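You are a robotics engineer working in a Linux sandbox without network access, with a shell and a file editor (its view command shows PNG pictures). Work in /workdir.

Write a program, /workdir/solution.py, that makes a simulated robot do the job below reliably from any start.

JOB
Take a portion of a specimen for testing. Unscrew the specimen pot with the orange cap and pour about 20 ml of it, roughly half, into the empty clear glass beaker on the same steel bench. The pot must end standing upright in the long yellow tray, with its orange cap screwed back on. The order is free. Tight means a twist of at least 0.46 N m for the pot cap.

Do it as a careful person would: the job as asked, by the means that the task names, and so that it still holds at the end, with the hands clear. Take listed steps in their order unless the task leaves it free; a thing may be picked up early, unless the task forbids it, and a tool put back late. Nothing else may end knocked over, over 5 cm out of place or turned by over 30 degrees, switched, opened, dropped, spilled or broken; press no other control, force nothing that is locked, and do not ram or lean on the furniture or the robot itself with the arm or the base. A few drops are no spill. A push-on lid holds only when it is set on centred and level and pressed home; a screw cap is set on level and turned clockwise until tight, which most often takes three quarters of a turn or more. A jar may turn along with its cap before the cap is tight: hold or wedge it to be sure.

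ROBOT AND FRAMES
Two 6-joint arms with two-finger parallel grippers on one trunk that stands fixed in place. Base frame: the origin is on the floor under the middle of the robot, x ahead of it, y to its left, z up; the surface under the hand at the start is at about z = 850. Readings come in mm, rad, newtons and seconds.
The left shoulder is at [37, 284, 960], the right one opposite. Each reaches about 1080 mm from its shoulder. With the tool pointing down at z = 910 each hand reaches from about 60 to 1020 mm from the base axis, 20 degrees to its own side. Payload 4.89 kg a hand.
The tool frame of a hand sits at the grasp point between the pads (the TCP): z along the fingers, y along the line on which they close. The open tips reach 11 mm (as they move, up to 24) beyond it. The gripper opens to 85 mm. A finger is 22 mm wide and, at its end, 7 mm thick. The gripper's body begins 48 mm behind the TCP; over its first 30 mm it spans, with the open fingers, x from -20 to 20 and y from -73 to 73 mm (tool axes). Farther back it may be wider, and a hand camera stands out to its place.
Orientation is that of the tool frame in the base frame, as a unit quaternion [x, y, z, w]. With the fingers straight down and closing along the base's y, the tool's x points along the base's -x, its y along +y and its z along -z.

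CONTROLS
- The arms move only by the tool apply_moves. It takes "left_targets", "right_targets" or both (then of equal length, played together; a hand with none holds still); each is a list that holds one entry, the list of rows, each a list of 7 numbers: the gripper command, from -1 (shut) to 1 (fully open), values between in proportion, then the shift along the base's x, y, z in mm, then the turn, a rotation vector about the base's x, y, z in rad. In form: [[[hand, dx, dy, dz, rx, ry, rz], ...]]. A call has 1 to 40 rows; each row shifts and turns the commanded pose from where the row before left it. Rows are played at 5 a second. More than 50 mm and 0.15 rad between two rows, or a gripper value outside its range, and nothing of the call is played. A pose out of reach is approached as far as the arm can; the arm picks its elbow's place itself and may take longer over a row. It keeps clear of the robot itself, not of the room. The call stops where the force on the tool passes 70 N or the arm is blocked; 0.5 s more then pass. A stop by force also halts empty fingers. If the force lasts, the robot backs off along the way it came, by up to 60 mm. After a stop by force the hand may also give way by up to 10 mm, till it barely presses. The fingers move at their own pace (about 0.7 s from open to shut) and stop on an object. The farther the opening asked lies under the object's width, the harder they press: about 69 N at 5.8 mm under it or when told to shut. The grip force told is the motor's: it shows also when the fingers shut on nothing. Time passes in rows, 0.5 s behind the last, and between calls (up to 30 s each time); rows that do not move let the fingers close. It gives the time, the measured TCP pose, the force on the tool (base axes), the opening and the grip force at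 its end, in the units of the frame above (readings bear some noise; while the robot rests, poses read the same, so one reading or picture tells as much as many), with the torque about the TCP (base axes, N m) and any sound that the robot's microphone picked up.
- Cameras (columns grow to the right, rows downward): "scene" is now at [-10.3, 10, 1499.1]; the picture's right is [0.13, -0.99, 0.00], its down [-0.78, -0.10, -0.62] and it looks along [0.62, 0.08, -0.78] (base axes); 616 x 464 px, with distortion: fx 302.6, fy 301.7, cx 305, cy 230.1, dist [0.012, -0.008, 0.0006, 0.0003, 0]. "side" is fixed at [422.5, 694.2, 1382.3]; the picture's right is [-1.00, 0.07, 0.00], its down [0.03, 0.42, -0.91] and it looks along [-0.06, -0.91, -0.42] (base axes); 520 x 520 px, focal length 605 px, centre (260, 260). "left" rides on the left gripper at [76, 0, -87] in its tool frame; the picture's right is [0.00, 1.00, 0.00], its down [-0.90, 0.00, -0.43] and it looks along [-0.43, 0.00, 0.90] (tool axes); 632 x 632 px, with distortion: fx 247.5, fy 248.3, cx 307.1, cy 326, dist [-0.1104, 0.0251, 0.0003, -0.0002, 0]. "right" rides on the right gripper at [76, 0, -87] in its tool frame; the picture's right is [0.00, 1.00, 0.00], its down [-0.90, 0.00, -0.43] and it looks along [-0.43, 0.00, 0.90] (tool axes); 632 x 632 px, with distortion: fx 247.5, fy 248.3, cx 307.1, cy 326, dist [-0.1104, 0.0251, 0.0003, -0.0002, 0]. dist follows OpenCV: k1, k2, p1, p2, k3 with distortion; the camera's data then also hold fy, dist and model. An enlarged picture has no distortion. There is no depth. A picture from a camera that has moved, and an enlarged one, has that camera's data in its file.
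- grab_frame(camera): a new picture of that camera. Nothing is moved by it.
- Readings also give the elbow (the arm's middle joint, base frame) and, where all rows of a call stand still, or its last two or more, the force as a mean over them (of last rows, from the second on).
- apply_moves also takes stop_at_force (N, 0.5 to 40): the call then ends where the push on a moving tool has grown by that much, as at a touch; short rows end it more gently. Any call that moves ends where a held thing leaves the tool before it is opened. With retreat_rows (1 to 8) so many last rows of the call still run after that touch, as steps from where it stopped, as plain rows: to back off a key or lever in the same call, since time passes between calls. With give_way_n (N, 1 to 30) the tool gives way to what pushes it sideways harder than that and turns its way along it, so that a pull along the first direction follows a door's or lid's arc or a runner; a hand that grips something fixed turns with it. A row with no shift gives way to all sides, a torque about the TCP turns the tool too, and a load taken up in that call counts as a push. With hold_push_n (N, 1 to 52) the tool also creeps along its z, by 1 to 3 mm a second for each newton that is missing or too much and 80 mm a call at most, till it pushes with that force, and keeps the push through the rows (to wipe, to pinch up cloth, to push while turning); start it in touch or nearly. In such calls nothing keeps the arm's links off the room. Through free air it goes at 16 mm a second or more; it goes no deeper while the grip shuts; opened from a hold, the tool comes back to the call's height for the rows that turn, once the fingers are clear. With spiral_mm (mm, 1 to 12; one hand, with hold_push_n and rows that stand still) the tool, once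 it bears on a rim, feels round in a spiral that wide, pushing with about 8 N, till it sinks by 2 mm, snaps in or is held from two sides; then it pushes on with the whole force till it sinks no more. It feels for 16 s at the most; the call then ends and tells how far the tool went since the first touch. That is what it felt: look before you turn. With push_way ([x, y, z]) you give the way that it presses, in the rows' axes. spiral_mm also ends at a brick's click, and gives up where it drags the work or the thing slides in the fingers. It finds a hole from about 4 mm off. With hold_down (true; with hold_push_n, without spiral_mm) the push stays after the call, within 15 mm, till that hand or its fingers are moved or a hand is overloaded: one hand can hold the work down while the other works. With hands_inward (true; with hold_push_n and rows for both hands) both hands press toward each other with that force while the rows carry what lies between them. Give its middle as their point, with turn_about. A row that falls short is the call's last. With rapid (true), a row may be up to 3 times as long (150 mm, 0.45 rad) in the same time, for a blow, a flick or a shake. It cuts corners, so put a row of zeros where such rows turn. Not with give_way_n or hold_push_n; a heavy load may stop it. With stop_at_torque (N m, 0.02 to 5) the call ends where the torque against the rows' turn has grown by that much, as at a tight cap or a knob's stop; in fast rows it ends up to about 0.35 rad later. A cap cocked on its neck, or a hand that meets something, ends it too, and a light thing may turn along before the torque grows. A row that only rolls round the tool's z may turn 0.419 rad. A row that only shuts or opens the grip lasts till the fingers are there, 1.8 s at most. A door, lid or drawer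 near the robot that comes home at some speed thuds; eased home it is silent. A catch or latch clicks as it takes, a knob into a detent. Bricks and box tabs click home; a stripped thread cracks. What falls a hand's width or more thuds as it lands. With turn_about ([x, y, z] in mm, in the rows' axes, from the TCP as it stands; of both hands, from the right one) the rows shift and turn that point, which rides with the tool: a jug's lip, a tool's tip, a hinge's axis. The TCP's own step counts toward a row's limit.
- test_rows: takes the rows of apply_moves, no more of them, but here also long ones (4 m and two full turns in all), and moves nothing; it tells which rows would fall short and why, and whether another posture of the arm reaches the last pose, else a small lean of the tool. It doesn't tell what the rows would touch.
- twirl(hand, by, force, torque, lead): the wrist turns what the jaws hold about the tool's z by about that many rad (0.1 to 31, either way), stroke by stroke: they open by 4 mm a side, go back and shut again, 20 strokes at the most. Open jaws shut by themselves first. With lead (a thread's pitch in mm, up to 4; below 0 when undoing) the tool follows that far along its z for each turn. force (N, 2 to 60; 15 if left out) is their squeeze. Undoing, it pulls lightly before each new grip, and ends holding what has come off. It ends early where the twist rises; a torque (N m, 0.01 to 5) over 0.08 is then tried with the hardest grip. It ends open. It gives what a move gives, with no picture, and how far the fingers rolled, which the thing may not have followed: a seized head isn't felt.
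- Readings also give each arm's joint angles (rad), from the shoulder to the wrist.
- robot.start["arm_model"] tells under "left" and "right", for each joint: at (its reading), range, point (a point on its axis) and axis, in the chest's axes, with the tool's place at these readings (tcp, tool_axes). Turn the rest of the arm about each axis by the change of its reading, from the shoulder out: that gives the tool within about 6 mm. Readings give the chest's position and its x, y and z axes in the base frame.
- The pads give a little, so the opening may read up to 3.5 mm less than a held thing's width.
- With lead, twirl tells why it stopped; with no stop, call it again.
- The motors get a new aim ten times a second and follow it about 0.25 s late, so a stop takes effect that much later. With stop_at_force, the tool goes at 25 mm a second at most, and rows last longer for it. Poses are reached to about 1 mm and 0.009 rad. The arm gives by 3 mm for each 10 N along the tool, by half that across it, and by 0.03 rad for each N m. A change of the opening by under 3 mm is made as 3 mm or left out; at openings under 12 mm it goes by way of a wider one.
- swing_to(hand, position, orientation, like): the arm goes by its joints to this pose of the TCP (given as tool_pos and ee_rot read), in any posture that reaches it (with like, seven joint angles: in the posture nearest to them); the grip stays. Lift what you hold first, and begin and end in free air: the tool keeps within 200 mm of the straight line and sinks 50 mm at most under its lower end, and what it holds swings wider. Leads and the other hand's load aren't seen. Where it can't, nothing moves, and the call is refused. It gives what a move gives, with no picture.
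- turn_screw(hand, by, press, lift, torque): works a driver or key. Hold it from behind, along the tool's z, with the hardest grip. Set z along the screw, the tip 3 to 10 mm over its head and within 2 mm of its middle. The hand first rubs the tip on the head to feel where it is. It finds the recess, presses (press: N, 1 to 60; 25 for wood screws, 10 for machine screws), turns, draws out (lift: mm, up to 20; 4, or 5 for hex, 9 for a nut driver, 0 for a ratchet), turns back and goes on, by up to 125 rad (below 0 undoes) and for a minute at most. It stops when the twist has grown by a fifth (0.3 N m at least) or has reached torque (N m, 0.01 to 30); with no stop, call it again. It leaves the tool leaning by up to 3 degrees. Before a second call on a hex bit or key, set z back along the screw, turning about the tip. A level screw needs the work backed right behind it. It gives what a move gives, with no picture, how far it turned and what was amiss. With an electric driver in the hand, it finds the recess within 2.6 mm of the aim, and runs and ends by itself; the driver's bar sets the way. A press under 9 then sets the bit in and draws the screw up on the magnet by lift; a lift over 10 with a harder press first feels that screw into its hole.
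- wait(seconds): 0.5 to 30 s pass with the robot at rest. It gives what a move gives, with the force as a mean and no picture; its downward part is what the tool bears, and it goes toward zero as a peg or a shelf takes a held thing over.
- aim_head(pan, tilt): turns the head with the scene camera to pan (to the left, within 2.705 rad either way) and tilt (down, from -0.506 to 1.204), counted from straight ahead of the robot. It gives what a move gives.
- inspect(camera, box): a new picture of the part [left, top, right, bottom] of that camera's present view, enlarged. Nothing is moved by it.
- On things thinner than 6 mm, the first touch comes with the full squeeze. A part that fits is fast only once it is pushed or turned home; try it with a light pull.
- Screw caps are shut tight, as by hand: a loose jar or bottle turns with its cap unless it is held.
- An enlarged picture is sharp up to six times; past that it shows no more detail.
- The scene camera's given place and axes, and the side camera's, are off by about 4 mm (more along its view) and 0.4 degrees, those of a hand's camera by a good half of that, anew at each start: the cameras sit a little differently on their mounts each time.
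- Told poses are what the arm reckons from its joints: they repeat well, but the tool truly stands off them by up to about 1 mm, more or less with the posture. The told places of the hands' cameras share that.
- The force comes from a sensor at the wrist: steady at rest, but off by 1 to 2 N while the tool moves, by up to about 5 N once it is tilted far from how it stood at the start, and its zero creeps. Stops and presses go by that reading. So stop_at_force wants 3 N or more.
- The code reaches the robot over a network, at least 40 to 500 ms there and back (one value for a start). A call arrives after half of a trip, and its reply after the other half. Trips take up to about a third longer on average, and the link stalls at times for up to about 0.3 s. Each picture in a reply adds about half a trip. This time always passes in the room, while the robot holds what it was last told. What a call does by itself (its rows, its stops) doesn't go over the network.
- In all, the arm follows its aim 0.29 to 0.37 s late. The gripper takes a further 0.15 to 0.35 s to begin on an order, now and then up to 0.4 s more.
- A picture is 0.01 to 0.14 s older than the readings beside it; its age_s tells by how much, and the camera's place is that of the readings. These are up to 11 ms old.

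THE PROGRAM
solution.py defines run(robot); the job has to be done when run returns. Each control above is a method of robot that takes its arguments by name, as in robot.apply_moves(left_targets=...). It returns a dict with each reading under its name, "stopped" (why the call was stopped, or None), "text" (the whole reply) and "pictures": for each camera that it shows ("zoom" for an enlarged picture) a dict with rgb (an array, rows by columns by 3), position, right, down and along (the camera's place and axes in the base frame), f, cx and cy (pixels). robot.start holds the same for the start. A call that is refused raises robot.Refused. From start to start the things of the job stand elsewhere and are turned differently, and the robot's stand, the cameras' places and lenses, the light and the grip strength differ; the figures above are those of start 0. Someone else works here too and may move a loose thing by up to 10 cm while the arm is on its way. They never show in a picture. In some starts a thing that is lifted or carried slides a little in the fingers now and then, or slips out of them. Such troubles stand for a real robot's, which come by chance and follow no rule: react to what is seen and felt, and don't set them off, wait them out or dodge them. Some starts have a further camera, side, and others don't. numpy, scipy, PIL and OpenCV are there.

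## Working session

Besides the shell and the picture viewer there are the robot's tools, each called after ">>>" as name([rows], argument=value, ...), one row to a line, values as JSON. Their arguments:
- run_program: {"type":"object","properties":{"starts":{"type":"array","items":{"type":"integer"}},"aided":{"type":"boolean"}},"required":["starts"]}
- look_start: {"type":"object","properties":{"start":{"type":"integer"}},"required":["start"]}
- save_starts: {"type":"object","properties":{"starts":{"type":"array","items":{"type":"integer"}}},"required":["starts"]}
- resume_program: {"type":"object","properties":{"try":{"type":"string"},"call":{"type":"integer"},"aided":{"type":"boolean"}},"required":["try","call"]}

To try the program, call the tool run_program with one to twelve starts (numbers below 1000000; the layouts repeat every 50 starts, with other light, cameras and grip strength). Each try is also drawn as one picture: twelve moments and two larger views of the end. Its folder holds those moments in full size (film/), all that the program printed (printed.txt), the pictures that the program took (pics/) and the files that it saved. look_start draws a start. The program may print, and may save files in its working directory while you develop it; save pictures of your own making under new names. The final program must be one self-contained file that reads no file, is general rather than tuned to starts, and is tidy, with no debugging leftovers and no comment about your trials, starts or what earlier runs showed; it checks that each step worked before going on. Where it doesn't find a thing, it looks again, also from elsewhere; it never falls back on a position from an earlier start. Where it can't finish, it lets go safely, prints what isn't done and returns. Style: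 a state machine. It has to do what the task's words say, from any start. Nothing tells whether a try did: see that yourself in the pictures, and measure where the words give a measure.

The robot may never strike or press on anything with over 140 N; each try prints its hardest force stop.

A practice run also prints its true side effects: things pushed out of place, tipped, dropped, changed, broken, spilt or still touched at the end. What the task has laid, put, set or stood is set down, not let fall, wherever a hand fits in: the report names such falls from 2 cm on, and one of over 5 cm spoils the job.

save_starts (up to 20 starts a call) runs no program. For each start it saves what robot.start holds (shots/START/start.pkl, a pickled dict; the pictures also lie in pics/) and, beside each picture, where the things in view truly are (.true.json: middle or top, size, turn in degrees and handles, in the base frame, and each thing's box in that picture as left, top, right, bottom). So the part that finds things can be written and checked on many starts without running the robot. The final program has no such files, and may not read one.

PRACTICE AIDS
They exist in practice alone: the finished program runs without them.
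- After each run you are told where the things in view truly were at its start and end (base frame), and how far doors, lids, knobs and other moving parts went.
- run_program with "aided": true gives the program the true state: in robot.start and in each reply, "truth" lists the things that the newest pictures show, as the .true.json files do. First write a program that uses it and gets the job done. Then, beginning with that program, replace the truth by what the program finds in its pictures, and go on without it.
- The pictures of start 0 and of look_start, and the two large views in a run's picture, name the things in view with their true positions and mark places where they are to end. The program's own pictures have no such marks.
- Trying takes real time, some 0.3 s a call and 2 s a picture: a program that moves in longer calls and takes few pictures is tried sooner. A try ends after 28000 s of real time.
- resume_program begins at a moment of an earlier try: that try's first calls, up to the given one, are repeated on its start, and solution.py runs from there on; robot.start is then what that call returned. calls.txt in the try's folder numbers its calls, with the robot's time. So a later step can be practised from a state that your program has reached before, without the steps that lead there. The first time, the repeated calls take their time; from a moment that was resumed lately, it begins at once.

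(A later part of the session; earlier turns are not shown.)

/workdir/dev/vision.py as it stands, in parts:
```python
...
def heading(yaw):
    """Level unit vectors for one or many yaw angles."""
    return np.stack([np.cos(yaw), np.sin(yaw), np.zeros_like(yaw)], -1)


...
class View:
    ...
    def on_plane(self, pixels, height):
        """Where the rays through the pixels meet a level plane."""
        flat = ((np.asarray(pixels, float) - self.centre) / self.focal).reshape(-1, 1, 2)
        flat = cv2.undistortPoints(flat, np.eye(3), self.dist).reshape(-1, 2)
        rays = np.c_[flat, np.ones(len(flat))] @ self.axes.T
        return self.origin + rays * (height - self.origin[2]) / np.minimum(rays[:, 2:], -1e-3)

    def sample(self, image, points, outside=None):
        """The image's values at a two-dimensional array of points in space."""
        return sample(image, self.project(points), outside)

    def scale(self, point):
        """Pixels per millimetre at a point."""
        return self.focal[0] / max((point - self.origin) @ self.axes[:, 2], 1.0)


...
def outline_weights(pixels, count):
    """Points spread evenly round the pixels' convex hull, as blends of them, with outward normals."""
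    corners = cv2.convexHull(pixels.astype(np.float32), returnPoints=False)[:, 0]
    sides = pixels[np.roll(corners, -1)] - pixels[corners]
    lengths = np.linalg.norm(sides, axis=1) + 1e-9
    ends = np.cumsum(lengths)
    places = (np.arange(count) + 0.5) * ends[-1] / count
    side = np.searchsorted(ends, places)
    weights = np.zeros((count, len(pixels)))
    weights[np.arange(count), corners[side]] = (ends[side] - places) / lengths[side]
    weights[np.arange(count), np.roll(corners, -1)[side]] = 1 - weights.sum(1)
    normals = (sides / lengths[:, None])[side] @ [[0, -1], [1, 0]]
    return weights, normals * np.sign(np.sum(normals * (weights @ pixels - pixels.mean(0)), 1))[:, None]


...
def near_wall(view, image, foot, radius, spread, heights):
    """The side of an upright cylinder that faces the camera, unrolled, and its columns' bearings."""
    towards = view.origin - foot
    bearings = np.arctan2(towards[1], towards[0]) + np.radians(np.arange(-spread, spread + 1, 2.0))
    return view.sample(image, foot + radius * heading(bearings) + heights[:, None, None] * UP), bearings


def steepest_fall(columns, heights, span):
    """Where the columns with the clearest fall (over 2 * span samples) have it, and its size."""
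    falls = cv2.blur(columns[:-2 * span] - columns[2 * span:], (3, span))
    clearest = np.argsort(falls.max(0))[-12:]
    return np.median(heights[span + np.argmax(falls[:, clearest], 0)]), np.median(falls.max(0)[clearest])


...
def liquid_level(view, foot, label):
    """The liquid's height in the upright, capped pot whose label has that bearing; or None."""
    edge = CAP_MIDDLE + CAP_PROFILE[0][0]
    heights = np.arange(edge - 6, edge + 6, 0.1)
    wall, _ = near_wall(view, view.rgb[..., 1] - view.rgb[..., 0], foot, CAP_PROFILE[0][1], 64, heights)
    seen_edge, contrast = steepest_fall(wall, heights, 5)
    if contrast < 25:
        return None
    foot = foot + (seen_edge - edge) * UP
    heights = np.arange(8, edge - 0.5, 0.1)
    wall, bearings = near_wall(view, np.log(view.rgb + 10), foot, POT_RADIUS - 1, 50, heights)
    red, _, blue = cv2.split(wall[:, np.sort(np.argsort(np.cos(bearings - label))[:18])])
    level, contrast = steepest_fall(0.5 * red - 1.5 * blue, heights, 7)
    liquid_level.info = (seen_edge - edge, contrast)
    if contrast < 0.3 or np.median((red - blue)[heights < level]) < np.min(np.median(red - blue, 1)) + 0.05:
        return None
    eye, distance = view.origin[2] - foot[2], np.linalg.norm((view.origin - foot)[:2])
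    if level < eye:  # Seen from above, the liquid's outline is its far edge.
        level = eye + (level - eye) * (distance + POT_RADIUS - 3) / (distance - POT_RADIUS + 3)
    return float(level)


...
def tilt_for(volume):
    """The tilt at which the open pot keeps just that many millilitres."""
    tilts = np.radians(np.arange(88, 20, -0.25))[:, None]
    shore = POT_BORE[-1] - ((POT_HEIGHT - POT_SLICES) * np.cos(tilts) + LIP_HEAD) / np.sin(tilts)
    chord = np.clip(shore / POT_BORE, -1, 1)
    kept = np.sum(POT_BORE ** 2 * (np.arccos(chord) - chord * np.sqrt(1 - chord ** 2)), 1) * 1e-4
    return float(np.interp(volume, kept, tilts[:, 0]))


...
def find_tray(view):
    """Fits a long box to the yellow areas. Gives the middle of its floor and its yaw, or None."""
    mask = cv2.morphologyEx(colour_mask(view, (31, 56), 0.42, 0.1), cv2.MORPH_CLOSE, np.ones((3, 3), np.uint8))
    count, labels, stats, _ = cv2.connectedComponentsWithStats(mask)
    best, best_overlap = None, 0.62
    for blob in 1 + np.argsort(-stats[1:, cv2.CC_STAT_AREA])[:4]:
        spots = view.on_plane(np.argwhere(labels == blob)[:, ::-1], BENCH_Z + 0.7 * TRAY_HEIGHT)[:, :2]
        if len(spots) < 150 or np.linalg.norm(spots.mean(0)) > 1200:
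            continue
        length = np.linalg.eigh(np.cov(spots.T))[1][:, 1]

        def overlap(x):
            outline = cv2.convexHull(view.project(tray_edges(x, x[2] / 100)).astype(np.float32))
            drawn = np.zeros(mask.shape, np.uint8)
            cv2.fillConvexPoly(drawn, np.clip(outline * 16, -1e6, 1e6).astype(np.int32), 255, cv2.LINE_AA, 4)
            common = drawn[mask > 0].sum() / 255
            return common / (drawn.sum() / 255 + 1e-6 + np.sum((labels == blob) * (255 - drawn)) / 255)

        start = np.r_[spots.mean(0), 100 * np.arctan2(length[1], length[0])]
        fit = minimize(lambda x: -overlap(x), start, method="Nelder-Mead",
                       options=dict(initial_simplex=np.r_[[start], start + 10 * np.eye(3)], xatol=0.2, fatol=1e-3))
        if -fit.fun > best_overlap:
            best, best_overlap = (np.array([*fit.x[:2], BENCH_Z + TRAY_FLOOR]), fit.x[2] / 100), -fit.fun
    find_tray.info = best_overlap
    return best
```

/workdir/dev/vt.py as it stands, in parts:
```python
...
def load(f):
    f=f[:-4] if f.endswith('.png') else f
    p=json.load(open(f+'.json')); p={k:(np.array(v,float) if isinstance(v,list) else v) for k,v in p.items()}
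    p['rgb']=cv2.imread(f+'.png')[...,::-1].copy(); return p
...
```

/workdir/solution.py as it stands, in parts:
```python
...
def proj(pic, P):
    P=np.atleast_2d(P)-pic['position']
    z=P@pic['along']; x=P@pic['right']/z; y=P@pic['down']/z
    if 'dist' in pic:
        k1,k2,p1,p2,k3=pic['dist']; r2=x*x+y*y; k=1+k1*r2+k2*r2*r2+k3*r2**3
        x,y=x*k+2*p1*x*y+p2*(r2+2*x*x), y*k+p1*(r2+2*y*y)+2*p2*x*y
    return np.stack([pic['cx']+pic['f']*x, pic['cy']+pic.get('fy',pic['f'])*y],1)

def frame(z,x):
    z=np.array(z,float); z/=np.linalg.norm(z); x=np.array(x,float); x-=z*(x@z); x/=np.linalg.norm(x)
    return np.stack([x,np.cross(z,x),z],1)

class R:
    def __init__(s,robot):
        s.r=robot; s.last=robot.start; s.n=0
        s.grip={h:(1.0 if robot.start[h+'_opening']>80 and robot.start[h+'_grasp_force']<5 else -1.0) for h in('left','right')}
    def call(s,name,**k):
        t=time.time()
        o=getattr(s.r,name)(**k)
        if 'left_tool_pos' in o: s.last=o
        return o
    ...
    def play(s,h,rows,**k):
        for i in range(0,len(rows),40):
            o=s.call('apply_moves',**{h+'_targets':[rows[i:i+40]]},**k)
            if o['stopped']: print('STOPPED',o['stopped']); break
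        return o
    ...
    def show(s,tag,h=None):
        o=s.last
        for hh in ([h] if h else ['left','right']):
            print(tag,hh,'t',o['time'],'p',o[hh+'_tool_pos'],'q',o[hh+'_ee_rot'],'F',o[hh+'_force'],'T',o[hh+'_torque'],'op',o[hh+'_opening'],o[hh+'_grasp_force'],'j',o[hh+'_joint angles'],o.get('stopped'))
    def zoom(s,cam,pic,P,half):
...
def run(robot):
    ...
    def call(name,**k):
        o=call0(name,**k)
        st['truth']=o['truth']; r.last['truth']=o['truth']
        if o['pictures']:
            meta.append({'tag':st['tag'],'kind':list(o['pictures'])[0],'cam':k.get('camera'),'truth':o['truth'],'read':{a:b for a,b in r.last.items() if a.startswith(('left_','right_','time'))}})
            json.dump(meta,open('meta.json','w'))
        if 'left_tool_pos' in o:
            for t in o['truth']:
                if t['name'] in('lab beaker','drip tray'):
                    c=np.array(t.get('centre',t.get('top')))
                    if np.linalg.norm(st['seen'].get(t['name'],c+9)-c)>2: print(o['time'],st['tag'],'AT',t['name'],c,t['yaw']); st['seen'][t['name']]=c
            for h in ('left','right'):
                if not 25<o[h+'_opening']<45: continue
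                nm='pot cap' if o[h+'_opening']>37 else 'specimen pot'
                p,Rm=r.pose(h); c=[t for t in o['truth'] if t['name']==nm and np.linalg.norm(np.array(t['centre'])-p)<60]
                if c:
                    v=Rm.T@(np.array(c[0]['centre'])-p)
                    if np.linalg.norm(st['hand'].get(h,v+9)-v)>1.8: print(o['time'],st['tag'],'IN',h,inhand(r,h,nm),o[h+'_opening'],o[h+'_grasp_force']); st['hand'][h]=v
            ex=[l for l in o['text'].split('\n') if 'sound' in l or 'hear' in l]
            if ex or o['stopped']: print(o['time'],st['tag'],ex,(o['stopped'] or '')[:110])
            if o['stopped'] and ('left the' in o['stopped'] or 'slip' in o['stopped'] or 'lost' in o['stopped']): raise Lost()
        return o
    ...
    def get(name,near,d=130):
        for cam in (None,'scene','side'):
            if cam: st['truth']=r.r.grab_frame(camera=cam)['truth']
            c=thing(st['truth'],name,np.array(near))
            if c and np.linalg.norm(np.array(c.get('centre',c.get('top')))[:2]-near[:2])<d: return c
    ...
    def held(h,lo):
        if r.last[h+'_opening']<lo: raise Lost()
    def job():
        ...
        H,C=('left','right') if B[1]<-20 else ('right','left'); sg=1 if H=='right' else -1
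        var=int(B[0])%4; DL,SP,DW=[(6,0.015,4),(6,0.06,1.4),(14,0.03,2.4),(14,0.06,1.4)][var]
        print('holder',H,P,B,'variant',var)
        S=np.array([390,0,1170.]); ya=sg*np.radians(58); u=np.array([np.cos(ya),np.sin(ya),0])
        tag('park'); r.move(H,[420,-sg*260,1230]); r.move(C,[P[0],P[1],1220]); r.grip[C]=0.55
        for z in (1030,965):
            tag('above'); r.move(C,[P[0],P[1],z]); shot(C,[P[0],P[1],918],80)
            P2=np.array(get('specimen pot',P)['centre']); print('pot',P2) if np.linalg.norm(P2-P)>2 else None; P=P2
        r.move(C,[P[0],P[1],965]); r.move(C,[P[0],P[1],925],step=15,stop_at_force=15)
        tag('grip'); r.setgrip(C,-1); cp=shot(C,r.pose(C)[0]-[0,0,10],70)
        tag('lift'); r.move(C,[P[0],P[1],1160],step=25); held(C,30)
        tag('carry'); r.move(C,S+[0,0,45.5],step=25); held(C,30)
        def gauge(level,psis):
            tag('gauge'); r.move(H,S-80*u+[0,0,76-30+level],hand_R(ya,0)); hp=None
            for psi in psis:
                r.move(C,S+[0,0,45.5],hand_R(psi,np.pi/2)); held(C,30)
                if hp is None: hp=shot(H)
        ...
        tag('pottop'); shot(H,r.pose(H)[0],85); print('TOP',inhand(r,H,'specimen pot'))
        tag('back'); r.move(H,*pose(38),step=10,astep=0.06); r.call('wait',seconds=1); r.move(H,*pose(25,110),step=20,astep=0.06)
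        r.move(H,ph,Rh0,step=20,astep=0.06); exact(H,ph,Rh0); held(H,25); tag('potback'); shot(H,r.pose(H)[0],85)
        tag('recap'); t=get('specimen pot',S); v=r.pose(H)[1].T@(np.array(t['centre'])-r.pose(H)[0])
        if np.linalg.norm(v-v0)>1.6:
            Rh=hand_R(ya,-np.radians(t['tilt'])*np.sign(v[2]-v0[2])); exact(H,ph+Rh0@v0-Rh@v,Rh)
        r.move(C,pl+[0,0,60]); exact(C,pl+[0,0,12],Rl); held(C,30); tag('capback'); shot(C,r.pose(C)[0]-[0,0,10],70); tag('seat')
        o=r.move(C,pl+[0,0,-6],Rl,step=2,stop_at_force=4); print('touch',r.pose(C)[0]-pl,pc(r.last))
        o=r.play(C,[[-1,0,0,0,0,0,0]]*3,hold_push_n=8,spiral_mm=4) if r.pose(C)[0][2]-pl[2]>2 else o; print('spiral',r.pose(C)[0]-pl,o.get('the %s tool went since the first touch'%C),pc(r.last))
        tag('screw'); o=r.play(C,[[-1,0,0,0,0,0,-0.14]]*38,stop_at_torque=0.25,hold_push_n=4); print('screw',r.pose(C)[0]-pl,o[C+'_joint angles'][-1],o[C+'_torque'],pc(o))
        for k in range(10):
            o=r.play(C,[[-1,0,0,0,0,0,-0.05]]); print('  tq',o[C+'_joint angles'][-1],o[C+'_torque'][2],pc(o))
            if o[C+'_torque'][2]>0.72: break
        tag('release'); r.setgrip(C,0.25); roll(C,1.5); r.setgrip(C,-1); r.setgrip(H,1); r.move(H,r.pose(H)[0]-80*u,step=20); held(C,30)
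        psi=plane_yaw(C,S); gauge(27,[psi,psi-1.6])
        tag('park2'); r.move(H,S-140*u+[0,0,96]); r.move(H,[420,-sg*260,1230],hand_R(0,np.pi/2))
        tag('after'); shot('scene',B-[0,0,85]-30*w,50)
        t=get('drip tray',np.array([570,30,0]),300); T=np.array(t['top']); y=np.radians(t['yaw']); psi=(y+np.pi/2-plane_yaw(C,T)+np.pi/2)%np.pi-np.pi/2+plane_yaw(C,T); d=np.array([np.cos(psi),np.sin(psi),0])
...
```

```bash
cd /workdir && cat > dev/main.py <<'EOF'
"""Pours about 20 ml from the orange-capped pot into the beaker and stands the closed pot in the tray.

One hand, the capper, works from above: it carries the pot by its cap and turns the cap. The other,
the holder, comes from the side: it reads the liquid's level, holds the pot against the cap's twist
and pours. The amount is set by the tilt, at which the pot overflows down to what is to stay in it.
Lengths are in mm and angles in rad, in the base frame unless another is named.
"""
from collections import Counter

import cv2
import numpy as np
from scipy.optimize import least_squares, minimize
from scipy.spatial.transform import Rotation

PORTION = 20.0  # ml
TIGHT = 0.7  # N m; well over what counts as tight

# Sizes of the things. Heights on the pot count from its foot.
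BENCH_Z = 850.0
POT_HEIGHT, POT_RADIUS, POT_FLOOR = 68.0, 17.6, 3.4
CAP_MIDDLE, CAP_RADIUS, CAP_HALF_HEIGHT = 64.5, 20.9, 6.5
THREAD_PITCH, THREAD_RISE = 3.0, 2.6
LABEL_LOW, LABEL_HIGH = 14.0, 50.0
BEAKER_RIM_Z, BEAKER_RADIUS = BENCH_Z + 95.0, 35.5
TRAY_LENGTH, TRAY_WIDTH, TRAY_HEIGHT, TRAY_FLOOR = 228.0, 56.0, 42.0, 4.0

UP = np.array([0.0, 0.0, 1.0])


# ---------------------------------------------------------------- geometry

def heading(yaw):
    """Level unit vectors for one or many yaw angles."""
    return np.stack([np.cos(yaw), np.sin(yaw), np.zeros_like(yaw)], -1)


def bearing(vector):
    return np.arctan2(vector[1], vector[0])


def level_distance(a, b):
    return np.linalg.norm(np.subtract(a, b)[:2])


def turn(vector):
    return Rotation.from_rotvec(vector).as_matrix()


def wrap(angle, period=2 * np.pi):
    return (angle + period / 2) % period - period / 2


class Pose:
    """A position and three axes, the columns of a rotation matrix."""

    def __init__(self, position, axes):
        self.position, self.axes = np.asarray(position, float), np.asarray(axes, float)

    def __mul__(self, other):
        return Pose(self.point(other.position), self.axes @ other.axes)

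    def inverse(self):
        return Pose(-self.position @ self.axes, self.axes.T)

    def point(self, local):
        return self.position + np.asarray(local) @ self.axes.T

    def shifted(self, shift):
        return Pose(self.position + shift, self.axes)

    def turn_to(self, other):
        return Rotation.from_matrix(other.axes @ self.axes.T).as_rotvec()

    @property
    def yaw(self):
        return bearing(self.axes[:, 0])


def standing(position, yaw=0.0, tilt=0.0):
    """The pose of an upright thing, or of one that is tipped toward its yaw."""
    return Pose(position, turn(yaw * UP) @ turn([0, tilt, 0]))


# ---------------------------------------------------------------- pictures

def camera_pose(picture):
    return Pose(picture["position"], np.transpose([picture["right"], picture["down"], picture["along"]]))


def photograph(robot, camera, point=None, reach=0.0):
    """A camera's picture: all of it, or enlarged to what lies within reach of a point."""
    picture = robot.grab_frame(camera=camera)["pictures"][camera]
    if point is None:
        return picture
    whole = View(picture)
    size = np.array(whole.rgb.shape[1::-1])
    half = np.clip(reach * whole.scale(point), 55, size.min() / 2)
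    middle = np.clip(whole.project(point), half, size - half)
    box = [int(edge) for edge in (*(middle - half), *(middle + half))]
    return robot.inspect(camera=camera, box=box)["pictures"]["zoom"]


class View:
    """A picture with its camera's geometry."""

    def __init__(self, picture, pose=None):
        self.picture, self.pose = picture, pose or camera_pose(picture)
        self.origin, self.axes = self.pose.position, self.pose.axes
        self.rgb = np.asarray(picture["rgb"], np.float32)
        self.focal = np.array([picture["f"], picture.get("fy") or picture["f"]], float)
        self.centre = np.array([picture["cx"], picture["cy"]], float)
        dist = picture.get("dist")
        self.dist = np.zeros(5) if dist is None else np.asarray(dist, float)

    def in_frame(self, frame):
        return View(self.picture, frame.inverse() * self.pose)

    def project(self, points):
        local = (np.asarray(points, float) - self.origin) @ self.axes
        flat = np.clip(local[..., :2] / np.maximum(local[..., 2:], 1e-3), -9, 9)
        x, y = flat[..., 0], flat[..., 1]
        k1, k2, p1, p2, k3 = self.dist
        r2 = x * x + y * y
        gain = 1 + r2 * (k1 + r2 * (k2 + r2 * k3))
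        bent = np.stack([x * gain + 2 * p1 * x * y + p2 * (r2 + 2 * x * x),
                         y * gain + 2 * p2 * x * y + p1 * (r2 + 2 * y * y)], -1)
        return np.where(r2[..., None] < 4, bent, flat) * self.focal + self.centre

    def on_plane(self, pixels, height):
        """Where the rays through the pixels meet a level plane."""
        flat = ((np.asarray(pixels, float) - self.centre) / self.focal).reshape(-1, 1, 2)
        flat = cv2.undistortPoints(flat, np.eye(3), self.dist).reshape(-1, 2)
        rays = np.c_[flat, np.ones(len(flat))] @ self.axes.T
        return self.origin + rays * (height - self.origin[2]) / np.minimum(rays[:, 2:], -1e-3)

    def sample(self, image, points, outside=None):
        """The image's values at a two-dimensional array of points in space."""
        return sample(image, self.project(points), outside)

    def scale(self, point):
        """Pixels per millimetre at a point."""
        return self.focal[0] / max((point - self.origin) @ self.axes[:, 2], 1.0)


def sample(image, pixels, outside=None):
    border = dict(borderMode=cv2.BORDER_REPLICATE) if outside is None else dict(borderValue=(outside,) * 3)
    return cv2.remap(image, pixels.astype(np.float32), None, cv2.INTER_LINEAR, **border)


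def blur(image, sigma):
    return cv2.GaussianBlur(image, (0, 0), sigma)


def colour_mask(view, hues, saturation, value):
    hue, sat, val = cv2.split(cv2.cvtColor(blur(view.rgb, 0.7) / 255, cv2.COLOR_RGB2HSV))
    return ((hue > hues[0]) & (hue < hues[1]) & (sat > saturation) & (val > value)).astype(np.uint8)


# ---------------------------------------------------------------- seeing the cap

CAP_RINGS = np.concatenate([radius * heading(np.radians(np.arange(0, 360, 2.0))) + height * UP for height, radius in
                            ((-CAP_HALF_HEIGHT, CAP_RADIUS), (5.0, CAP_RADIUS), (CAP_HALF_HEIGHT, 19.8))])


def find_cap(view, height):
    """Roughly the middle of the orange cap, known to be at that height; or None."""
    count, _, stats, middles = cv2.connectedComponentsWithStats(colour_mask(view, (9, 29), 0.45, 0.5))
    best, best_misfit = None, np.log(2.0)
    for blob in range(1, count):
        middle = view.on_plane(middles[blob], height)[0]
        area = stats[blob, cv2.CC_STAT_AREA]
        if area > 30 and level_distance(middle, 0) < 1000:
            outline = cv2.convexHull(view.project(middle + CAP_RINGS).astype(np.float32))
            misfit = abs(np.log(area / (cv2.contourArea(outline) + 1)))
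            if misfit < best_misfit:
                best, best_misfit = middle, misfit
    return best


def outline_weights(pixels, count):
    """Points spread evenly round the pixels' convex hull, as blends of them, with outward normals."""
    corners = cv2.convexHull(pixels.astype(np.float32), returnPoints=False)[:, 0]
    sides = pixels[np.roll(corners, -1)] - pixels[corners]
    lengths = np.linalg.norm(sides, axis=1) + 1e-9
    ends = np.cumsum(lengths)
    places = (np.arange(count) + 0.5) * ends[-1] / count
    side = np.searchsorted(ends, places)
    weights = np.zeros((count, len(pixels)))
    weights[np.arange(count), corners[side]] = (ends[side] - places) / lengths[side]
    weights[np.arange(count), np.roll(corners, -1)[side]] = 1 - weights.sum(1)
    normals = (sides / lengths[:, None])[side] @ [[0, -1], [1, 0]]
    return weights, normals * np.sign(np.sum(normals * (weights @ pixels - pixels.mean(0)), 1))[:, None]


def fit_cap(view, guess, may_lean=False):
    """Fits the cap's outline, from a guess. Gives its pose, or None if it isn't there."""
    redness = blur(view.rgb[..., 0] - view.rgb[..., 1], 1.2)
    scale = view.scale(guess.position)

    def pose(x):
        return Pose(guess.position + x[:3], guess.axes @ turn(np.r_[x[3:], 0] * may_lean / 30))

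    def misfit(x):
        gaps = np.sum((weights @ view.project(pose(x).point(CAP_RINGS)) - edges) * normals, 1) / scale
        return np.r_[gaps[clear], 0.01 * x]

    change = np.zeros(5)
    for reach in (7.0, 4.0, 2.0, 1.0, 1.0):
        pixels = view.project(pose(change).point(CAP_RINGS))
        weights, normals = outline_weights(pixels, 160)
        offsets = np.linspace(-reach, reach, 81) * scale
        profile = sample(redness, (weights @ pixels)[:, None] + offsets[:, None] * normals[:, None])
        fall = (profile[:, :-6] - profile[:, 6:]) * (profile[:, :-6] > 0.5 * np.median(profile[:, 0]))
        edges = weights @ pixels + offsets[3 + np.argmax(fall, 1), None] * normals
        clear = fall.max(1) > 0.3 * np.median(fall.max(1))
        change = least_squares(misfit, change, loss="cauchy", f_scale=reach / 8, max_nfev=15).x
    agreeing = np.sum(np.abs(misfit(change)[:-5]) < 0.4) / len(normals)
    colour = np.median(view.sample(redness, pose(change).point(0.7 * CAP_RINGS)[None]))
    return pose(change) if agreeing > 0.55 and colour > 45 else None


def locate_cap(view, guess, may_lean=False):
    """The pose of the cap, anywhere in a view from above; or None. A lean of under 2 degrees is left out."""
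    cap = fit_cap(view, guess, may_lean)
    if cap is None:
        rough = find_cap(view, guess.position[2])
        cap = None if rough is None else fit_cap(view, Pose(rough, guess.axes), may_lean)
    if cap is not None and may_lean and np.linalg.norm(guess.turn_to(cap)) < np.radians(2):
        cap = fit_cap(view, Pose(cap.position, guess.axes)) or cap
    return cap


# ---------------------------------------------------------------- seeing the pot in the holder

class LabelTracker:
    """Follows the pot in the fingers by the print on its label. Works in the tool's frame."""

    def __init__(self, view, pot):
        """The pot's frame has its origin in the foot, z up its length and x away from the label."""
        self.middle = pot * standing(UP * POT_HEIGHT / 2)
        self.state = np.zeros(5)  # shift along x, y, z, then lean about y and spin about z in degrees
        self.prints = {step: self._unroll(self._grey(view, step), view, self.state, step) for step in (0.6, 0.25)}

    def _pose(self, state):
        return self.middle * standing(state[:3], tilt=np.radians(state[3])) * standing(-UP * POT_HEIGHT / 2)

    def _grey(self, view, step):
        return blur(np.log(view.rgb.mean(2) + 15), 0.8 * step * view.scale(self.middle.position))

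    def _unroll(self, grey, view, state, step, margin=0):
        along = np.arange(-margin, int(26 / step) + margin) * step - 13
        heights = np.arange(-margin, int((LABEL_HIGH - LABEL_LOW - 4) / step) + margin) * step + LABEL_LOW + 2
        around = -POT_RADIUS * heading(along / POT_RADIUS + np.radians(state[4]))
        texture = view.sample(grey, self._pose(state).point(around + heights[:, None, None] * UP))
        return texture - blur(texture, 2.5 / step)

    def _search(self, view, step=0.6, margin=12):
        grey = self._grey(view, step)
        guesses = []
        for shift in np.arange(-8, 8.1, 4):
            for lean in np.arange(-10, 10.1, 5):
                state = self.state + [shift, 0, 0, lean, 0]
                wide = self._unroll(grey, view, state, step, margin)
                _, score, _, at = cv2.minMaxLoc(cv2.matchTemplate(wide, self.prints[step], cv2.TM_CCOEFF_NORMED))
                across, up = (np.array(at) - margin) * step
                guesses.append((score, state + [0, 0, up, 0, np.degrees(across / POT_RADIUS)]))
        return max(guesses, key=lambda guess: guess[0])[1]

    def _refine(self, view, state, step):
        grey = self._grey(view, step)
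        wanted = self.prints[step] / np.linalg.norm(self.prints[step])

        def misfit(x):
            seen = self._unroll(grey, view, x, step)
            return (seen / (np.linalg.norm(seen) + 1e-6) - wanted).ravel()

        for _ in range(8):
            slopes = np.stack([(misfit(state + d) - misfit(state - d)) / 0.2 for d in np.eye(5) * 0.1], 1)
            state = state - np.clip(np.linalg.lstsq(slopes, misfit(state), rcond=None)[0], -2, 2)
        return state, 1 - np.sum(misfit(state) ** 2) / 2

    def locate(self, view):
        """The pot's pose, or None if its print isn't recognised."""
        state = self._search(view)
        for step in self.prints:
            state, likeness = self._refine(view, state, step)
        if likeness < 0.7:
            return None
        self.state = state
        return self._pose(state)


# ---------------------------------------------------------------- seeing and reckoning the liquid

def near_wall(view, image, foot, radius, spread, heights):
    """The side of an upright cylinder that faces the camera, unrolled, and its columns' bearings."""
    bearings = bearing(view.origin - foot) + np.radians(np.arange(-spread, spread + 1, 2.0))
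    return view.sample(image, foot + radius * heading(bearings) + heights[:, None, None] * UP), bearings


def steepest_fall(columns, heights, span):
    """Where the columns with the clearest fall (over 2 * span samples) have it, and its size."""
    falls = cv2.blur(columns[:-2 * span] - columns[2 * span:], (3, span))
    clearest = np.argsort(falls.max(0))[-12:]
    return np.median(heights[span + np.argmax(falls[:, clearest], 0)]), np.median(falls.max(0)[clearest])


def label_bearing(looks, foot):
    """The label's bearing in the pot's own frame, from (view, the pot's yaw) of opposite sides; or None."""
    blues, bearings = [], []
    for view, yaw in looks:
        wall, seen = near_wall(view, view.rgb[..., 2], foot, POT_RADIUS, 58, np.arange(16, 23, 0.25))
        blues.append(np.log(np.percentile(wall, 80, axis=0) + 10))
        bearings.append(seen - yaw)
    blues, bearings = np.concatenate(blues), np.concatenate(bearings)
    dark, light = np.percentile(blues, [15, 88])
    if light - dark < 0.4:
        return None
    paper = np.where(blues > (dark + light) / 2, 1, -1)
    candidates = np.radians(np.arange(0, 360, 2.0))
    scores = np.where(np.abs(wrap(bearings - candidates[:, None])) < np.radians(70), 1, -1) @ paper
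    return bearing(heading(candidates[scores == scores.max()]).sum(0))


def liquid_level(view, foot, label):
    """The liquid's height in the upright, capped pot whose label has that bearing; or None."""
    edge = CAP_MIDDLE - CAP_HALF_HEIGHT
    heights = np.arange(edge - 6, edge + 6, 0.1)
    wall, _ = near_wall(view, view.rgb[..., 1] - view.rgb[..., 0], foot, CAP_RADIUS, 64, heights)
    seen_edge, contrast = steepest_fall(wall, heights, 5)
    if contrast < 25:
        return None
    foot = foot + (seen_edge - edge) * UP
    heights = np.arange(8, edge - 0.5, 0.1)
    wall, bearings = near_wall(view, np.log(view.rgb + 10), foot, POT_RADIUS - 1, 50, heights)
    red, _, blue = cv2.split(wall[:, np.sort(np.argsort(np.cos(bearings - label))[:18])])
    level, contrast = steepest_fall(0.5 * red - 1.5 * blue, heights, 7)
    if contrast < 0.3 or np.median((red - blue)[heights < level]) < np.min(np.median(red - blue, 1)) + 0.05:
        return None
    eye, distance = view.origin[2] - foot[2], level_distance(view.origin, foot)
    if level < eye:  # Seen from above, the liquid's outline is its far edge.
        level = eye + (level - eye) * (distance + POT_RADIUS - 3) / (distance - POT_RADIUS + 3)
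    return float(level)


POT_SLICES = np.arange(POT_FLOOR + 0.05, POT_HEIGHT, 0.1)
POT_BORE = np.where(POT_SLICES < 58, 15.85 + 0.021 * (POT_SLICES - POT_FLOOR), 16.4)
POT_VOLUMES = np.cumsum(np.pi * POT_BORE ** 2) * 1e-4  # ml up to each slice
LIP_HEAD = 1.3  # The flow ends with the liquid this far above the lip.


def tilt_for(volume):
    """The tilt at which the open pot keeps just that many millilitres."""
    tilts = np.radians(np.arange(88, 20, -0.25))[:, None]
    shore = POT_BORE[-1] - ((POT_HEIGHT - POT_SLICES) * np.cos(tilts) + LIP_HEAD) / np.sin(tilts)
    chord = np.clip(shore / POT_BORE, -1, 1)
    kept = np.sum(POT_BORE ** 2 * (np.arccos(chord) - chord * np.sqrt(1 - chord ** 2)), 1) * 1e-4
    return float(np.interp(volume, kept, tilts[:, 0]))


# ---------------------------------------------------------------- seeing the beaker and the tray

def match_beaker(view, around, spread):
    """The best match for the beaker's dark rim within spread (x, y) of a place: its middle and a score."""
    wide = max(spread) > 60
    step = 1.0 if wide else 0.5
    margin = int((BEAKER_RADIUS + 14) / step)
    xs, ys = (a + step * np.arange(-margin - int(b / step), margin + int(b / step)) for a, b in zip(around, spread))
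    plane = np.stack(np.broadcast_arrays(xs, ys[:, None], BEAKER_RIM_Z), -1)
    scale = view.focal[0] / np.linalg.norm(plane.mean((0, 1)) - view.origin)
    shades = view.sample(blur(np.log(view.rgb + 10), max(0.5, 0.5 * scale)), plane, outside=0.0)
    grey = shades.mean(2)

    def shifted(image, offset):
        dx, dy = np.round(offset[:2] / step).astype(int) + margin
        return image[dy:dy + len(ys) - 2 * margin, dx:dx + len(xs) - 2 * margin]

    spokes = heading(np.linspace(0, 2 * np.pi, 60, endpoint=False))
    score = filling = 0.0
    for spoke in spokes:
        rim, beside = (np.minimum(shifted(grey, (BEAKER_RADIUS - gap) * spoke),
                                  shifted(grey, (BEAKER_RADIUS + gap) * spoke)) for gap in (0.6, 4))
        score = score + np.clip((beside - rim - 0.02) / 0.12, 0, 1) / len(spokes)
        inside, outside = (shifted(shades, (BEAKER_RADIUS + gap) * spoke) for gap in (-10, 12))
        filling = filling + np.clip(inside - outside, -0.4, 0.4) / len(spokes)
    if wide:  # The bench shows through the beaker, while a round dish differs from what lies around it.
        score = score - 1.5 * np.maximum(np.abs(filling).max(2) - 0.08, 0)
    _, best, _, (ix, iy) = cv2.minMaxLoc(blur(score, 0.6 / step))
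    return plane[iy + margin, ix + margin], best


def find_beaker(look):
    """The middle of the beaker's rim, anywhere on the bench; or None."""
    tiles = [np.array([450.0, y, BEAKER_RIM_Z]) for y in (-300, 0, 300)]
    rim, score = max((match_beaker(look(tile, 280), tile, (240, 170)) for tile in tiles), key=lambda match: match[1])
    return rim if score > 0.5 else None


TRAY_EDGES = np.array([[x * TRAY_LENGTH, y * TRAY_WIDTH, z * TRAY_HEIGHT - TRAY_FLOOR]
                       for x in np.linspace(-0.5, 0.5, 9) for y in (-0.5, 0.5) for z in (0, 1)])


def find_tray(view):
    """Fits a long box to the yellow areas. Gives the pose of its floor, x along it; or None."""
    mask = cv2.morphologyEx(colour_mask(view, (31, 56), 0.42, 0.1), cv2.MORPH_CLOSE, np.ones((3, 3), np.uint8))
    _, labels, stats, _ = cv2.connectedComponentsWithStats(mask)

    def pose(x):
        return standing([x[0], x[1], BENCH_Z + TRAY_FLOOR], x[2] / 100)

    def mismatch(x, blob):
        outline = cv2.convexHull(view.project(pose(x).point(TRAY_EDGES)).astype(np.float32))
        drawn = np.zeros(mask.shape, np.uint8)
        cv2.fillConvexPoly(drawn, np.clip(outline * 16, -1e6, 1e6).astype(np.int32), 255, cv2.LINE_AA, 4)
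        return 1 - drawn[mask > 0].sum() / (drawn.sum() + np.sum(255 - drawn[blob]) + 1e-6)

    best, least = None, 0.38
    for label in 1 + np.argsort(-stats[1:, cv2.CC_STAT_AREA])[:4]:
        spots = view.on_plane(np.argwhere(labels == label)[:, ::-1], BENCH_Z + 0.7 * TRAY_HEIGHT)[:, :2]
        if len(spots) > 150 and np.linalg.norm(spots.mean(0)) < 1200:
            start = np.r_[spots.mean(0), 100 * bearing(np.linalg.eigh(np.cov(spots.T))[1][:, 1])]
            fit = minimize(mismatch, start, (labels == label,), "Nelder-Mead",
                           options=dict(initial_simplex=np.r_[[start], start + 10 * np.eye(3)], xatol=0.2, fatol=1e-3))
            if fit.fun < least:
                best, least = pose(fit.x), fit.fun
    return best


# ---------------------------------------------------------------- the arms

CAP_IN_HAND = Pose([0, 0, 10.5], np.diag([-1, 1, -1]))  # fingers down; the camera is behind the cap's yaw
POT_IN_HAND = Pose([29.5, 0, 0], [[0, 0, -1], [0, 1, 0], [1, 0, 0]])  # fingers level; the camera is below
FINGER_CORNER = (11.0, 0.0, 23.0)  # the lowest point of the holder's fingers while it pours, in its tool frame
OPEN, AROUND_CAP, OFF_CAP, SHUT = 1.0, 0.55, 0.25, -1.0
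ROLL_LIMIT = 2.9
STILL = np.zeros(6)


class Trouble(Exception):
    """The job can't go on as planned."""


class Slipped(Exception):
    """What a hand held has left its fingers."""


def steps(shift, turning, stride, swing):
    """Equal rows, none over stride and swing, that add up to a shift and a turn."""
    count = int(np.ceil(max(np.linalg.norm(shift) / stride, np.linalg.norm(turning) / swing, 1)))
    return [np.r_[shift, turning] / count] * count


class Arm:
    """A hand with its camera. It is steered by its load: the frame of what it holds or is about to take."""

    def __init__(self, robot, side):
        self.robot, self.side = robot, side
        self.sign = 1 if side == "left" else -1
        self.grip, self.holding, self.load = OPEN, False, CAP_IN_HAND
        self._read(robot.start)
        self.mount = self.told_mount = self.tool.inverse() * camera_pose(robot.start["pictures"][side])
        model = robot.start["arm_model"][side]
        self.shoulder = np.add(robot.start["chest position"], model["point"][0])
        self.offset = abs(np.subtract(model["tcp"], model["point"][0]) @ model["axis"][1])

    def _read(self, reply):
        side = self.side
        self.tool = Pose(reply[side + "_tool_pos"], Rotation.from_quat(reply[side + "_ee_rot"]).as_matrix())
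        self.opening = reply[side + "_opening"]
        self.twist = reply[side + "_torque"][2]
        self.roll = self.sign * reply[side + "_joint angles"][-1]

    @property
    def pose(self):
        """Where the load is."""
        return self.tool * self.load

    def plane_yaw(self, position):
        """The yaw of the plane in which the arm reaches a position. The wrist's roll counts from it."""
        slant = np.arcsin(min(self.offset / level_distance(position, self.shoulder), 1.0))
        return bearing(position - self.shoulder) + self.sign * slant

    def look(self, point=None, reach=0.0):
        picture = photograph(self.robot, self.side, point, reach)
        self.tool = camera_pose(picture) * self.told_mount.inverse()
        return View(picture, self.tool * self.mount)

    def play(self, rows, **options):
        """Plays rows of shifts and turns. Tells whether they ran to their end or a wanted touch ended them."""
        for first in range(0, len(rows), 40):
            targets = [[self.grip, *row.tolist()] for row in rows[first:first + 40]]
            reply = self.robot.apply_moves(**{self.side + "_targets": [targets]}, **options)
            self._read(reply)
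            if self.holding and self.opening < 25:
                self.holding = False
                raise Slipped
            if reply["stopped"]:
                if options.keys() & {"stop_at_force", "stop_at_torque", "spiral_mm"}:
                    return False
                raise Trouble(reply["stopped"])
        return True

    def rows_between(self, start, goal, stride, swing):
        start, goal = start * self.load.inverse(), goal * self.load.inverse()
        return steps(goal.position - start.position, start.turn_to(goal), stride, swing)

    def move(self, goal, stride=None, **options):
        """Takes the load straight to a pose, more gently if something is held."""
        pace, swing = (20.0, 0.06) if self.holding else (40.0, 0.14)
        arrived = self.play(self.rows_between(self.pose, goal, stride or pace, swing), **options)
        if arrived and not options and np.linalg.norm(self.pose.position - goal.position) > 15:
            raise Trouble(f"the {self.side} hand can't reach {np.round(goal.position)}")
        return arrived

    def rise(self, height, **options):
        return self.move(self.pose.shifted(height * UP), **options)

    def hover(self, position, yaw=None):
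        """Takes the load there with the fingers down, turning the way that the wrist allows. No yaw: same roll."""
        plane = self.plane_yaw(position)
        roll = np.clip(self.roll if yaw is None else wrap(yaw - plane), -ROLL_LIMIT, ROLL_LIMIT)
        spin = plane + roll - self.plane_yaw(self.pose.position) - self.roll
        self.play(steps(position - self.pose.position, spin * UP, 25.0 if self.holding else 40.0, 0.14))
        self.move(standing(position, plane + roll))

    def spin(self, angle, lead=0.0, swing=0.148, **options):
        """Turns the load about the upright, anticlockwise, rising by lead for each turn."""
        rows = steps(UP * lead * angle / (2 * np.pi), UP * angle, 10.0, swing)
        return self.play(rows, turn_about=(self.pose.position - self.tool.position).tolist(), **options)

    def grasp(self, radius):
        """Shuts the fingers. Tells whether they hold something of about that radius."""
        self.grip = SHUT
        self.play([STILL])
        self.holding = abs(self.opening - 2 * radius) < 5
        return self.holding

    def release(self, grip, load=CAP_IN_HAND):
        self.grip, self.holding, self.load = grip, False, load
        self.play([STILL])

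    def park(self):
        """Goes up and aside with the fingers down, out of the way of the head's camera and the other hand."""
        self.rise(max(1150 - self.pose.position[2], 0))
        self.hover(np.array([380.0, self.sign * 380.0, 1220.0]), 0.0)


# ---------------------------------------------------------------- the job

STATION = np.array([390.0, 0.0, 1140.0])  # the pot's foot while both hands work on it, well above the bench
HEAD_POSES = ((0.0, 0.9), (0.45, 0.85), (-0.45, 0.85), (0.0, 1.15))
LIP = np.array([17.0, 0.0, POT_HEIGHT])  # in the pot's frame
LIP_BEYOND, RIM_CLEARANCE = 6.0, 7.0  # past the beaker's middle; over its rim
MOST_VISITS = 8


class Job:
    """The state machine. Each state is a method that does one step, checks it and returns the next state."""

    def __init__(self, robot):
        self.robot = robot
        self.arms = Arm(robot, "left"), Arm(robot, "right")
        self.holder, self.capper = self.arms
        self.uncalibrated = list(self.arms)
        self.cap = self.home = self.beaker = self.tray = None
        self.label = None  # its bearing in the cap's frame, while the capper carries the pot
        self.tracker = self.rest_twist = None
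        self.filling = self.volume = None  # ml in the pot at first, and when last read
        self.pours, self.screwed = 0, 0.0
        self.wants_pour, self.cap_off, self.tight, self.in_tray = True, False, True, False
        self.ways_out = []

    def run(self):
        state, visits = self.survey, Counter()
        while state is not None:
            visits[state] += 1
            try:
                if visits[state] > MOST_VISITS:
                    raise Trouble(f"the step '{state.__name__}' keeps failing")
                state = state()
            except Slipped:
                state = self.recover
            except (Trouble, self.robot.Refused) as trouble:
                print("Trouble:", trouble)
                state = self.way_out()
        self.report()

    # ------------------------------------------------------------ states

    def survey(self):
        """Finds the things, and gives the pouring to the hand that has room behind the beaker."""
        for arm in self.arms:
            arm.park()
        self.search_cap()
        self.tray = self.search("tray", lambda look: find_tray(look()), self.capper)
        self.beaker = self.search("beaker", find_beaker, self.capper)
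        self.holder, self.capper = self.arms if self.beaker[1] < -20 else self.arms[::-1]
        self.uncalibrated = [self.holder, self.capper]
        return self.calibrate

    def calibrate(self):
        """Finds where a hand's camera truly sits, by looking at the cap with the wrist rolled three ways."""
        arm = self.uncalibrated[0]
        self.sight_cap(arm)
        equations, seen = [], []
        for roll in (2.0, 0.0, -2.0):
            arm.hover(self.cap + 65 * UP, arm.plane_yaw(self.cap) + roll)
            cap = locate_cap(arm.look(self.cap, 50), standing(self.cap))
            if cap is None:
                return self.calibrate
            equations.append(np.c_[np.eye(3)[:, :2], arm.tool.axes])
            seen.append(cap.position - (BENCH_Z + CAP_MIDDLE) * UP)
        equations, seen = np.concatenate(equations), np.concatenate(seen)
        solution = np.linalg.lstsq(equations, seen, rcond=None)[0]
        if np.abs(equations @ solution - seen).max() > 1.5:  # The pot was moved meanwhile.
            return self.calibrate
        arm.mount = arm.mount.shifted(-solution[2:])
        self.uncalibrated.remove(arm)
        if not self.uncalibrated:
            return self.pick
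        arm.park()
        return self.calibrate

    def pick(self):
        """Takes the closed pot by its cap, looking again on the way down."""
        capper = self.capper
        self.sight_cap(capper)
        yaw = self.clear_yaw(self.cap)
        capper.release(AROUND_CAP)
        capper.hover(self.cap + 65 * UP, yaw)
        for height, feel in ((25, {}), (0, dict(stride=10, stop_at_force=8))):
            arrived = capper.move(standing(self.cap + height * UP, capper.pose.yaw), **feel)
            cap = fit_cap(capper.look(self.cap, 40), standing(self.cap))
            if not arrived or cap is None or level_distance(cap.position, self.cap) > 5:
                capper.rise(90)
                return self.pick
            self.cap = cap.position
        capper.move(standing(self.cap, capper.pose.yaw))
        if not capper.grasp(CAP_RADIUS):
            return self.recover
        self.label, self.in_tray = None, False
        if self.home is None:
            self.home = self.cap - CAP_MIDDLE * UP
        capper.rise(30)
        capper.rise(210)
        return self.gauge if self.wants_pour else self.place

    def gauge(self):
        """Holds the closed pot before the holder's camera and reads how much is in it."""
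        self.present(self.capper.pose.yaw)
        if self.holder.load is CAP_IN_HAND:
            self.holder.release(OPEN, POT_IN_HAND)
            self.holder.move(self.watching_pose(140))
        if self.label is None:
            self.label = self.find_label()
        volume = self.read_volume()
        if self.pours == 0:
            self.filling = self.volume = volume or 2 * PORTION  # The portion is roughly half.
        else:
            self.volume = volume
            self.wants_pour = volume is not None and self.filling - volume < PORTION - 3
        return self.hand_over if self.wants_pour else self.place

    def hand_over(self):
        """The holder takes hold of the pot, with the label toward its camera."""
        holder = self.holder
        self.present(self.side_yaw + np.pi - 0.25 - self.label)  # The pot will roll a little as the cap gives.
        holder.move(standing(STATION - 80 * heading(self.side_yaw), self.side_yaw))
        holder.move(standing(STATION, self.side_yaw), stride=20)
        if holder.grasp(POT_RADIUS):
            return self.unscrew
        self.withdraw_holder()
        return self.gauge

    def unscrew(self):
        """One stroke of the wrist. If the cap then lifts off, notes how the pot sits in the holder."""
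        holder, capper = self.holder, self.capper
        self.regrip(-ROLL_LIMIT)
        self.tight = False
        capper.spin(0.4, swing=0.08)
        capper.spin(ROLL_LIMIT - capper.roll, lead=THREAD_PITCH)
        self.see_held_cap()
        pot = standing([*capper.pose.position[:2], STATION[2]], self.side_yaw)
        view = holder.look(holder.tool.position, 40)
        holder.load = holder.tool.inverse() * pot
        self.tracker = LabelTracker(view.in_frame(holder.tool), holder.load)
        if not self.pull_cap():
            return self.unscrew
        if not self.wants_pour:
            return self.seat_cap
        capper.rise(40)
        capper.hover(capper.pose.position + [0, capper.sign * 120, 20])
        return self.aim

    def aim(self):
        """Carries the open pot over the beaker and makes sure where that stands."""
        holder = self.holder
        holder.move(self.approach_pose())
        self.see_held_pot()
        if self.see_beaker(35):
            return self.pour
        holder.move(standing(STATION, self.side_yaw))
        self.capper.park()
        holder.move(standing([470, holder.sign * 330, 1240], -holder.sign * 0.3))
        self.beaker = self.search("beaker", find_beaker)
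        holder.move(standing(STATION, self.side_yaw))
        return self.aim

    def pour(self):
        """Tips the pot briskly about its lip, so that the stream leaves it cleanly, and lets it run down."""
        holder = self.holder
        ready, full = self.ready_tilt, tilt_for(self.filling - PORTION - 1.5 * self.pours)
        holder.move(self.pouring_pose(ready, 30))
        self.see_held_pot()
        if not self.see_beaker(12):
            holder.move(self.approach_pose())
            return self.aim
        holder.move(self.pouring_pose(ready), stride=10)
        holder.play(self.arc(ready, full, 0.045) + [STILL] * 10 + self.arc(full, ready, 0.14) + [STILL] * 4)
        before = holder.load
        self.see_held_pot()
        if np.linalg.norm(before.turn_to(holder.load)) > np.radians(1.5):  # It slid, so it fell short of its tilt.
            return self.pour
        self.pours, self.wants_pour, self.volume = self.pours + 1, False, None
        holder.move(self.approach_pose())
        return self.seat_cap

    def seat_cap(self):
        """Sets the cap on the pot's neck, feeling for it if it lands on the rim."""
        holder, capper = self.holder, self.capper
        self.level_holder()
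        seat = holder.pose.point((CAP_MIDDLE + THREAD_RISE) * UP)
        yaw = capper.plane_yaw(seat) + ROLL_LIMIT
        capper.hover(seat + 60 * UP, yaw)
        for height in (25, 12):
            self.see_held_cap()
            capper.move(standing(seat + height * UP, yaw))
        self.rest_twist, self.screwed = capper.twist, 0.0
        capper.rise(-18, stride=2, stop_at_force=4)
        if capper.pose.position[2] > seat[2] + 2:
            capper.play([STILL] * 3, hold_push_n=8, spiral_mm=4)
        if capper.pose.position[2] > seat[2] + 2:
            capper.rise(25)
            return self.seat_cap
        return self.tighten

    def tighten(self):
        """One stroke clockwise till the twist rises, then small steps till the cap is tight."""
        capper = self.capper
        start = capper.roll
        ran_free = capper.spin(-ROLL_LIMIT - start, hold_push_n=4, stop_at_torque=0.25)
        self.cap_off, self.screwed = False, self.screwed + start - capper.roll
        if not ran_free and self.screwed < 3.0:  # Too early for tight: it is cocked.
            capper.spin(start - capper.roll)
            return self.seat_cap if self.pull_cap() else self.unscrew
        while capper.roll > -ROLL_LIMIT + 0.05 and capper.spin(-0.05) and not self.tight:
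            self.tight = capper.twist - self.rest_twist > TIGHT
            if self.tight:
                return self.take_back
        if self.pull_cap():
            return self.seat_cap
        self.regrip(ROLL_LIMIT)
        return self.tighten

    def take_back(self):
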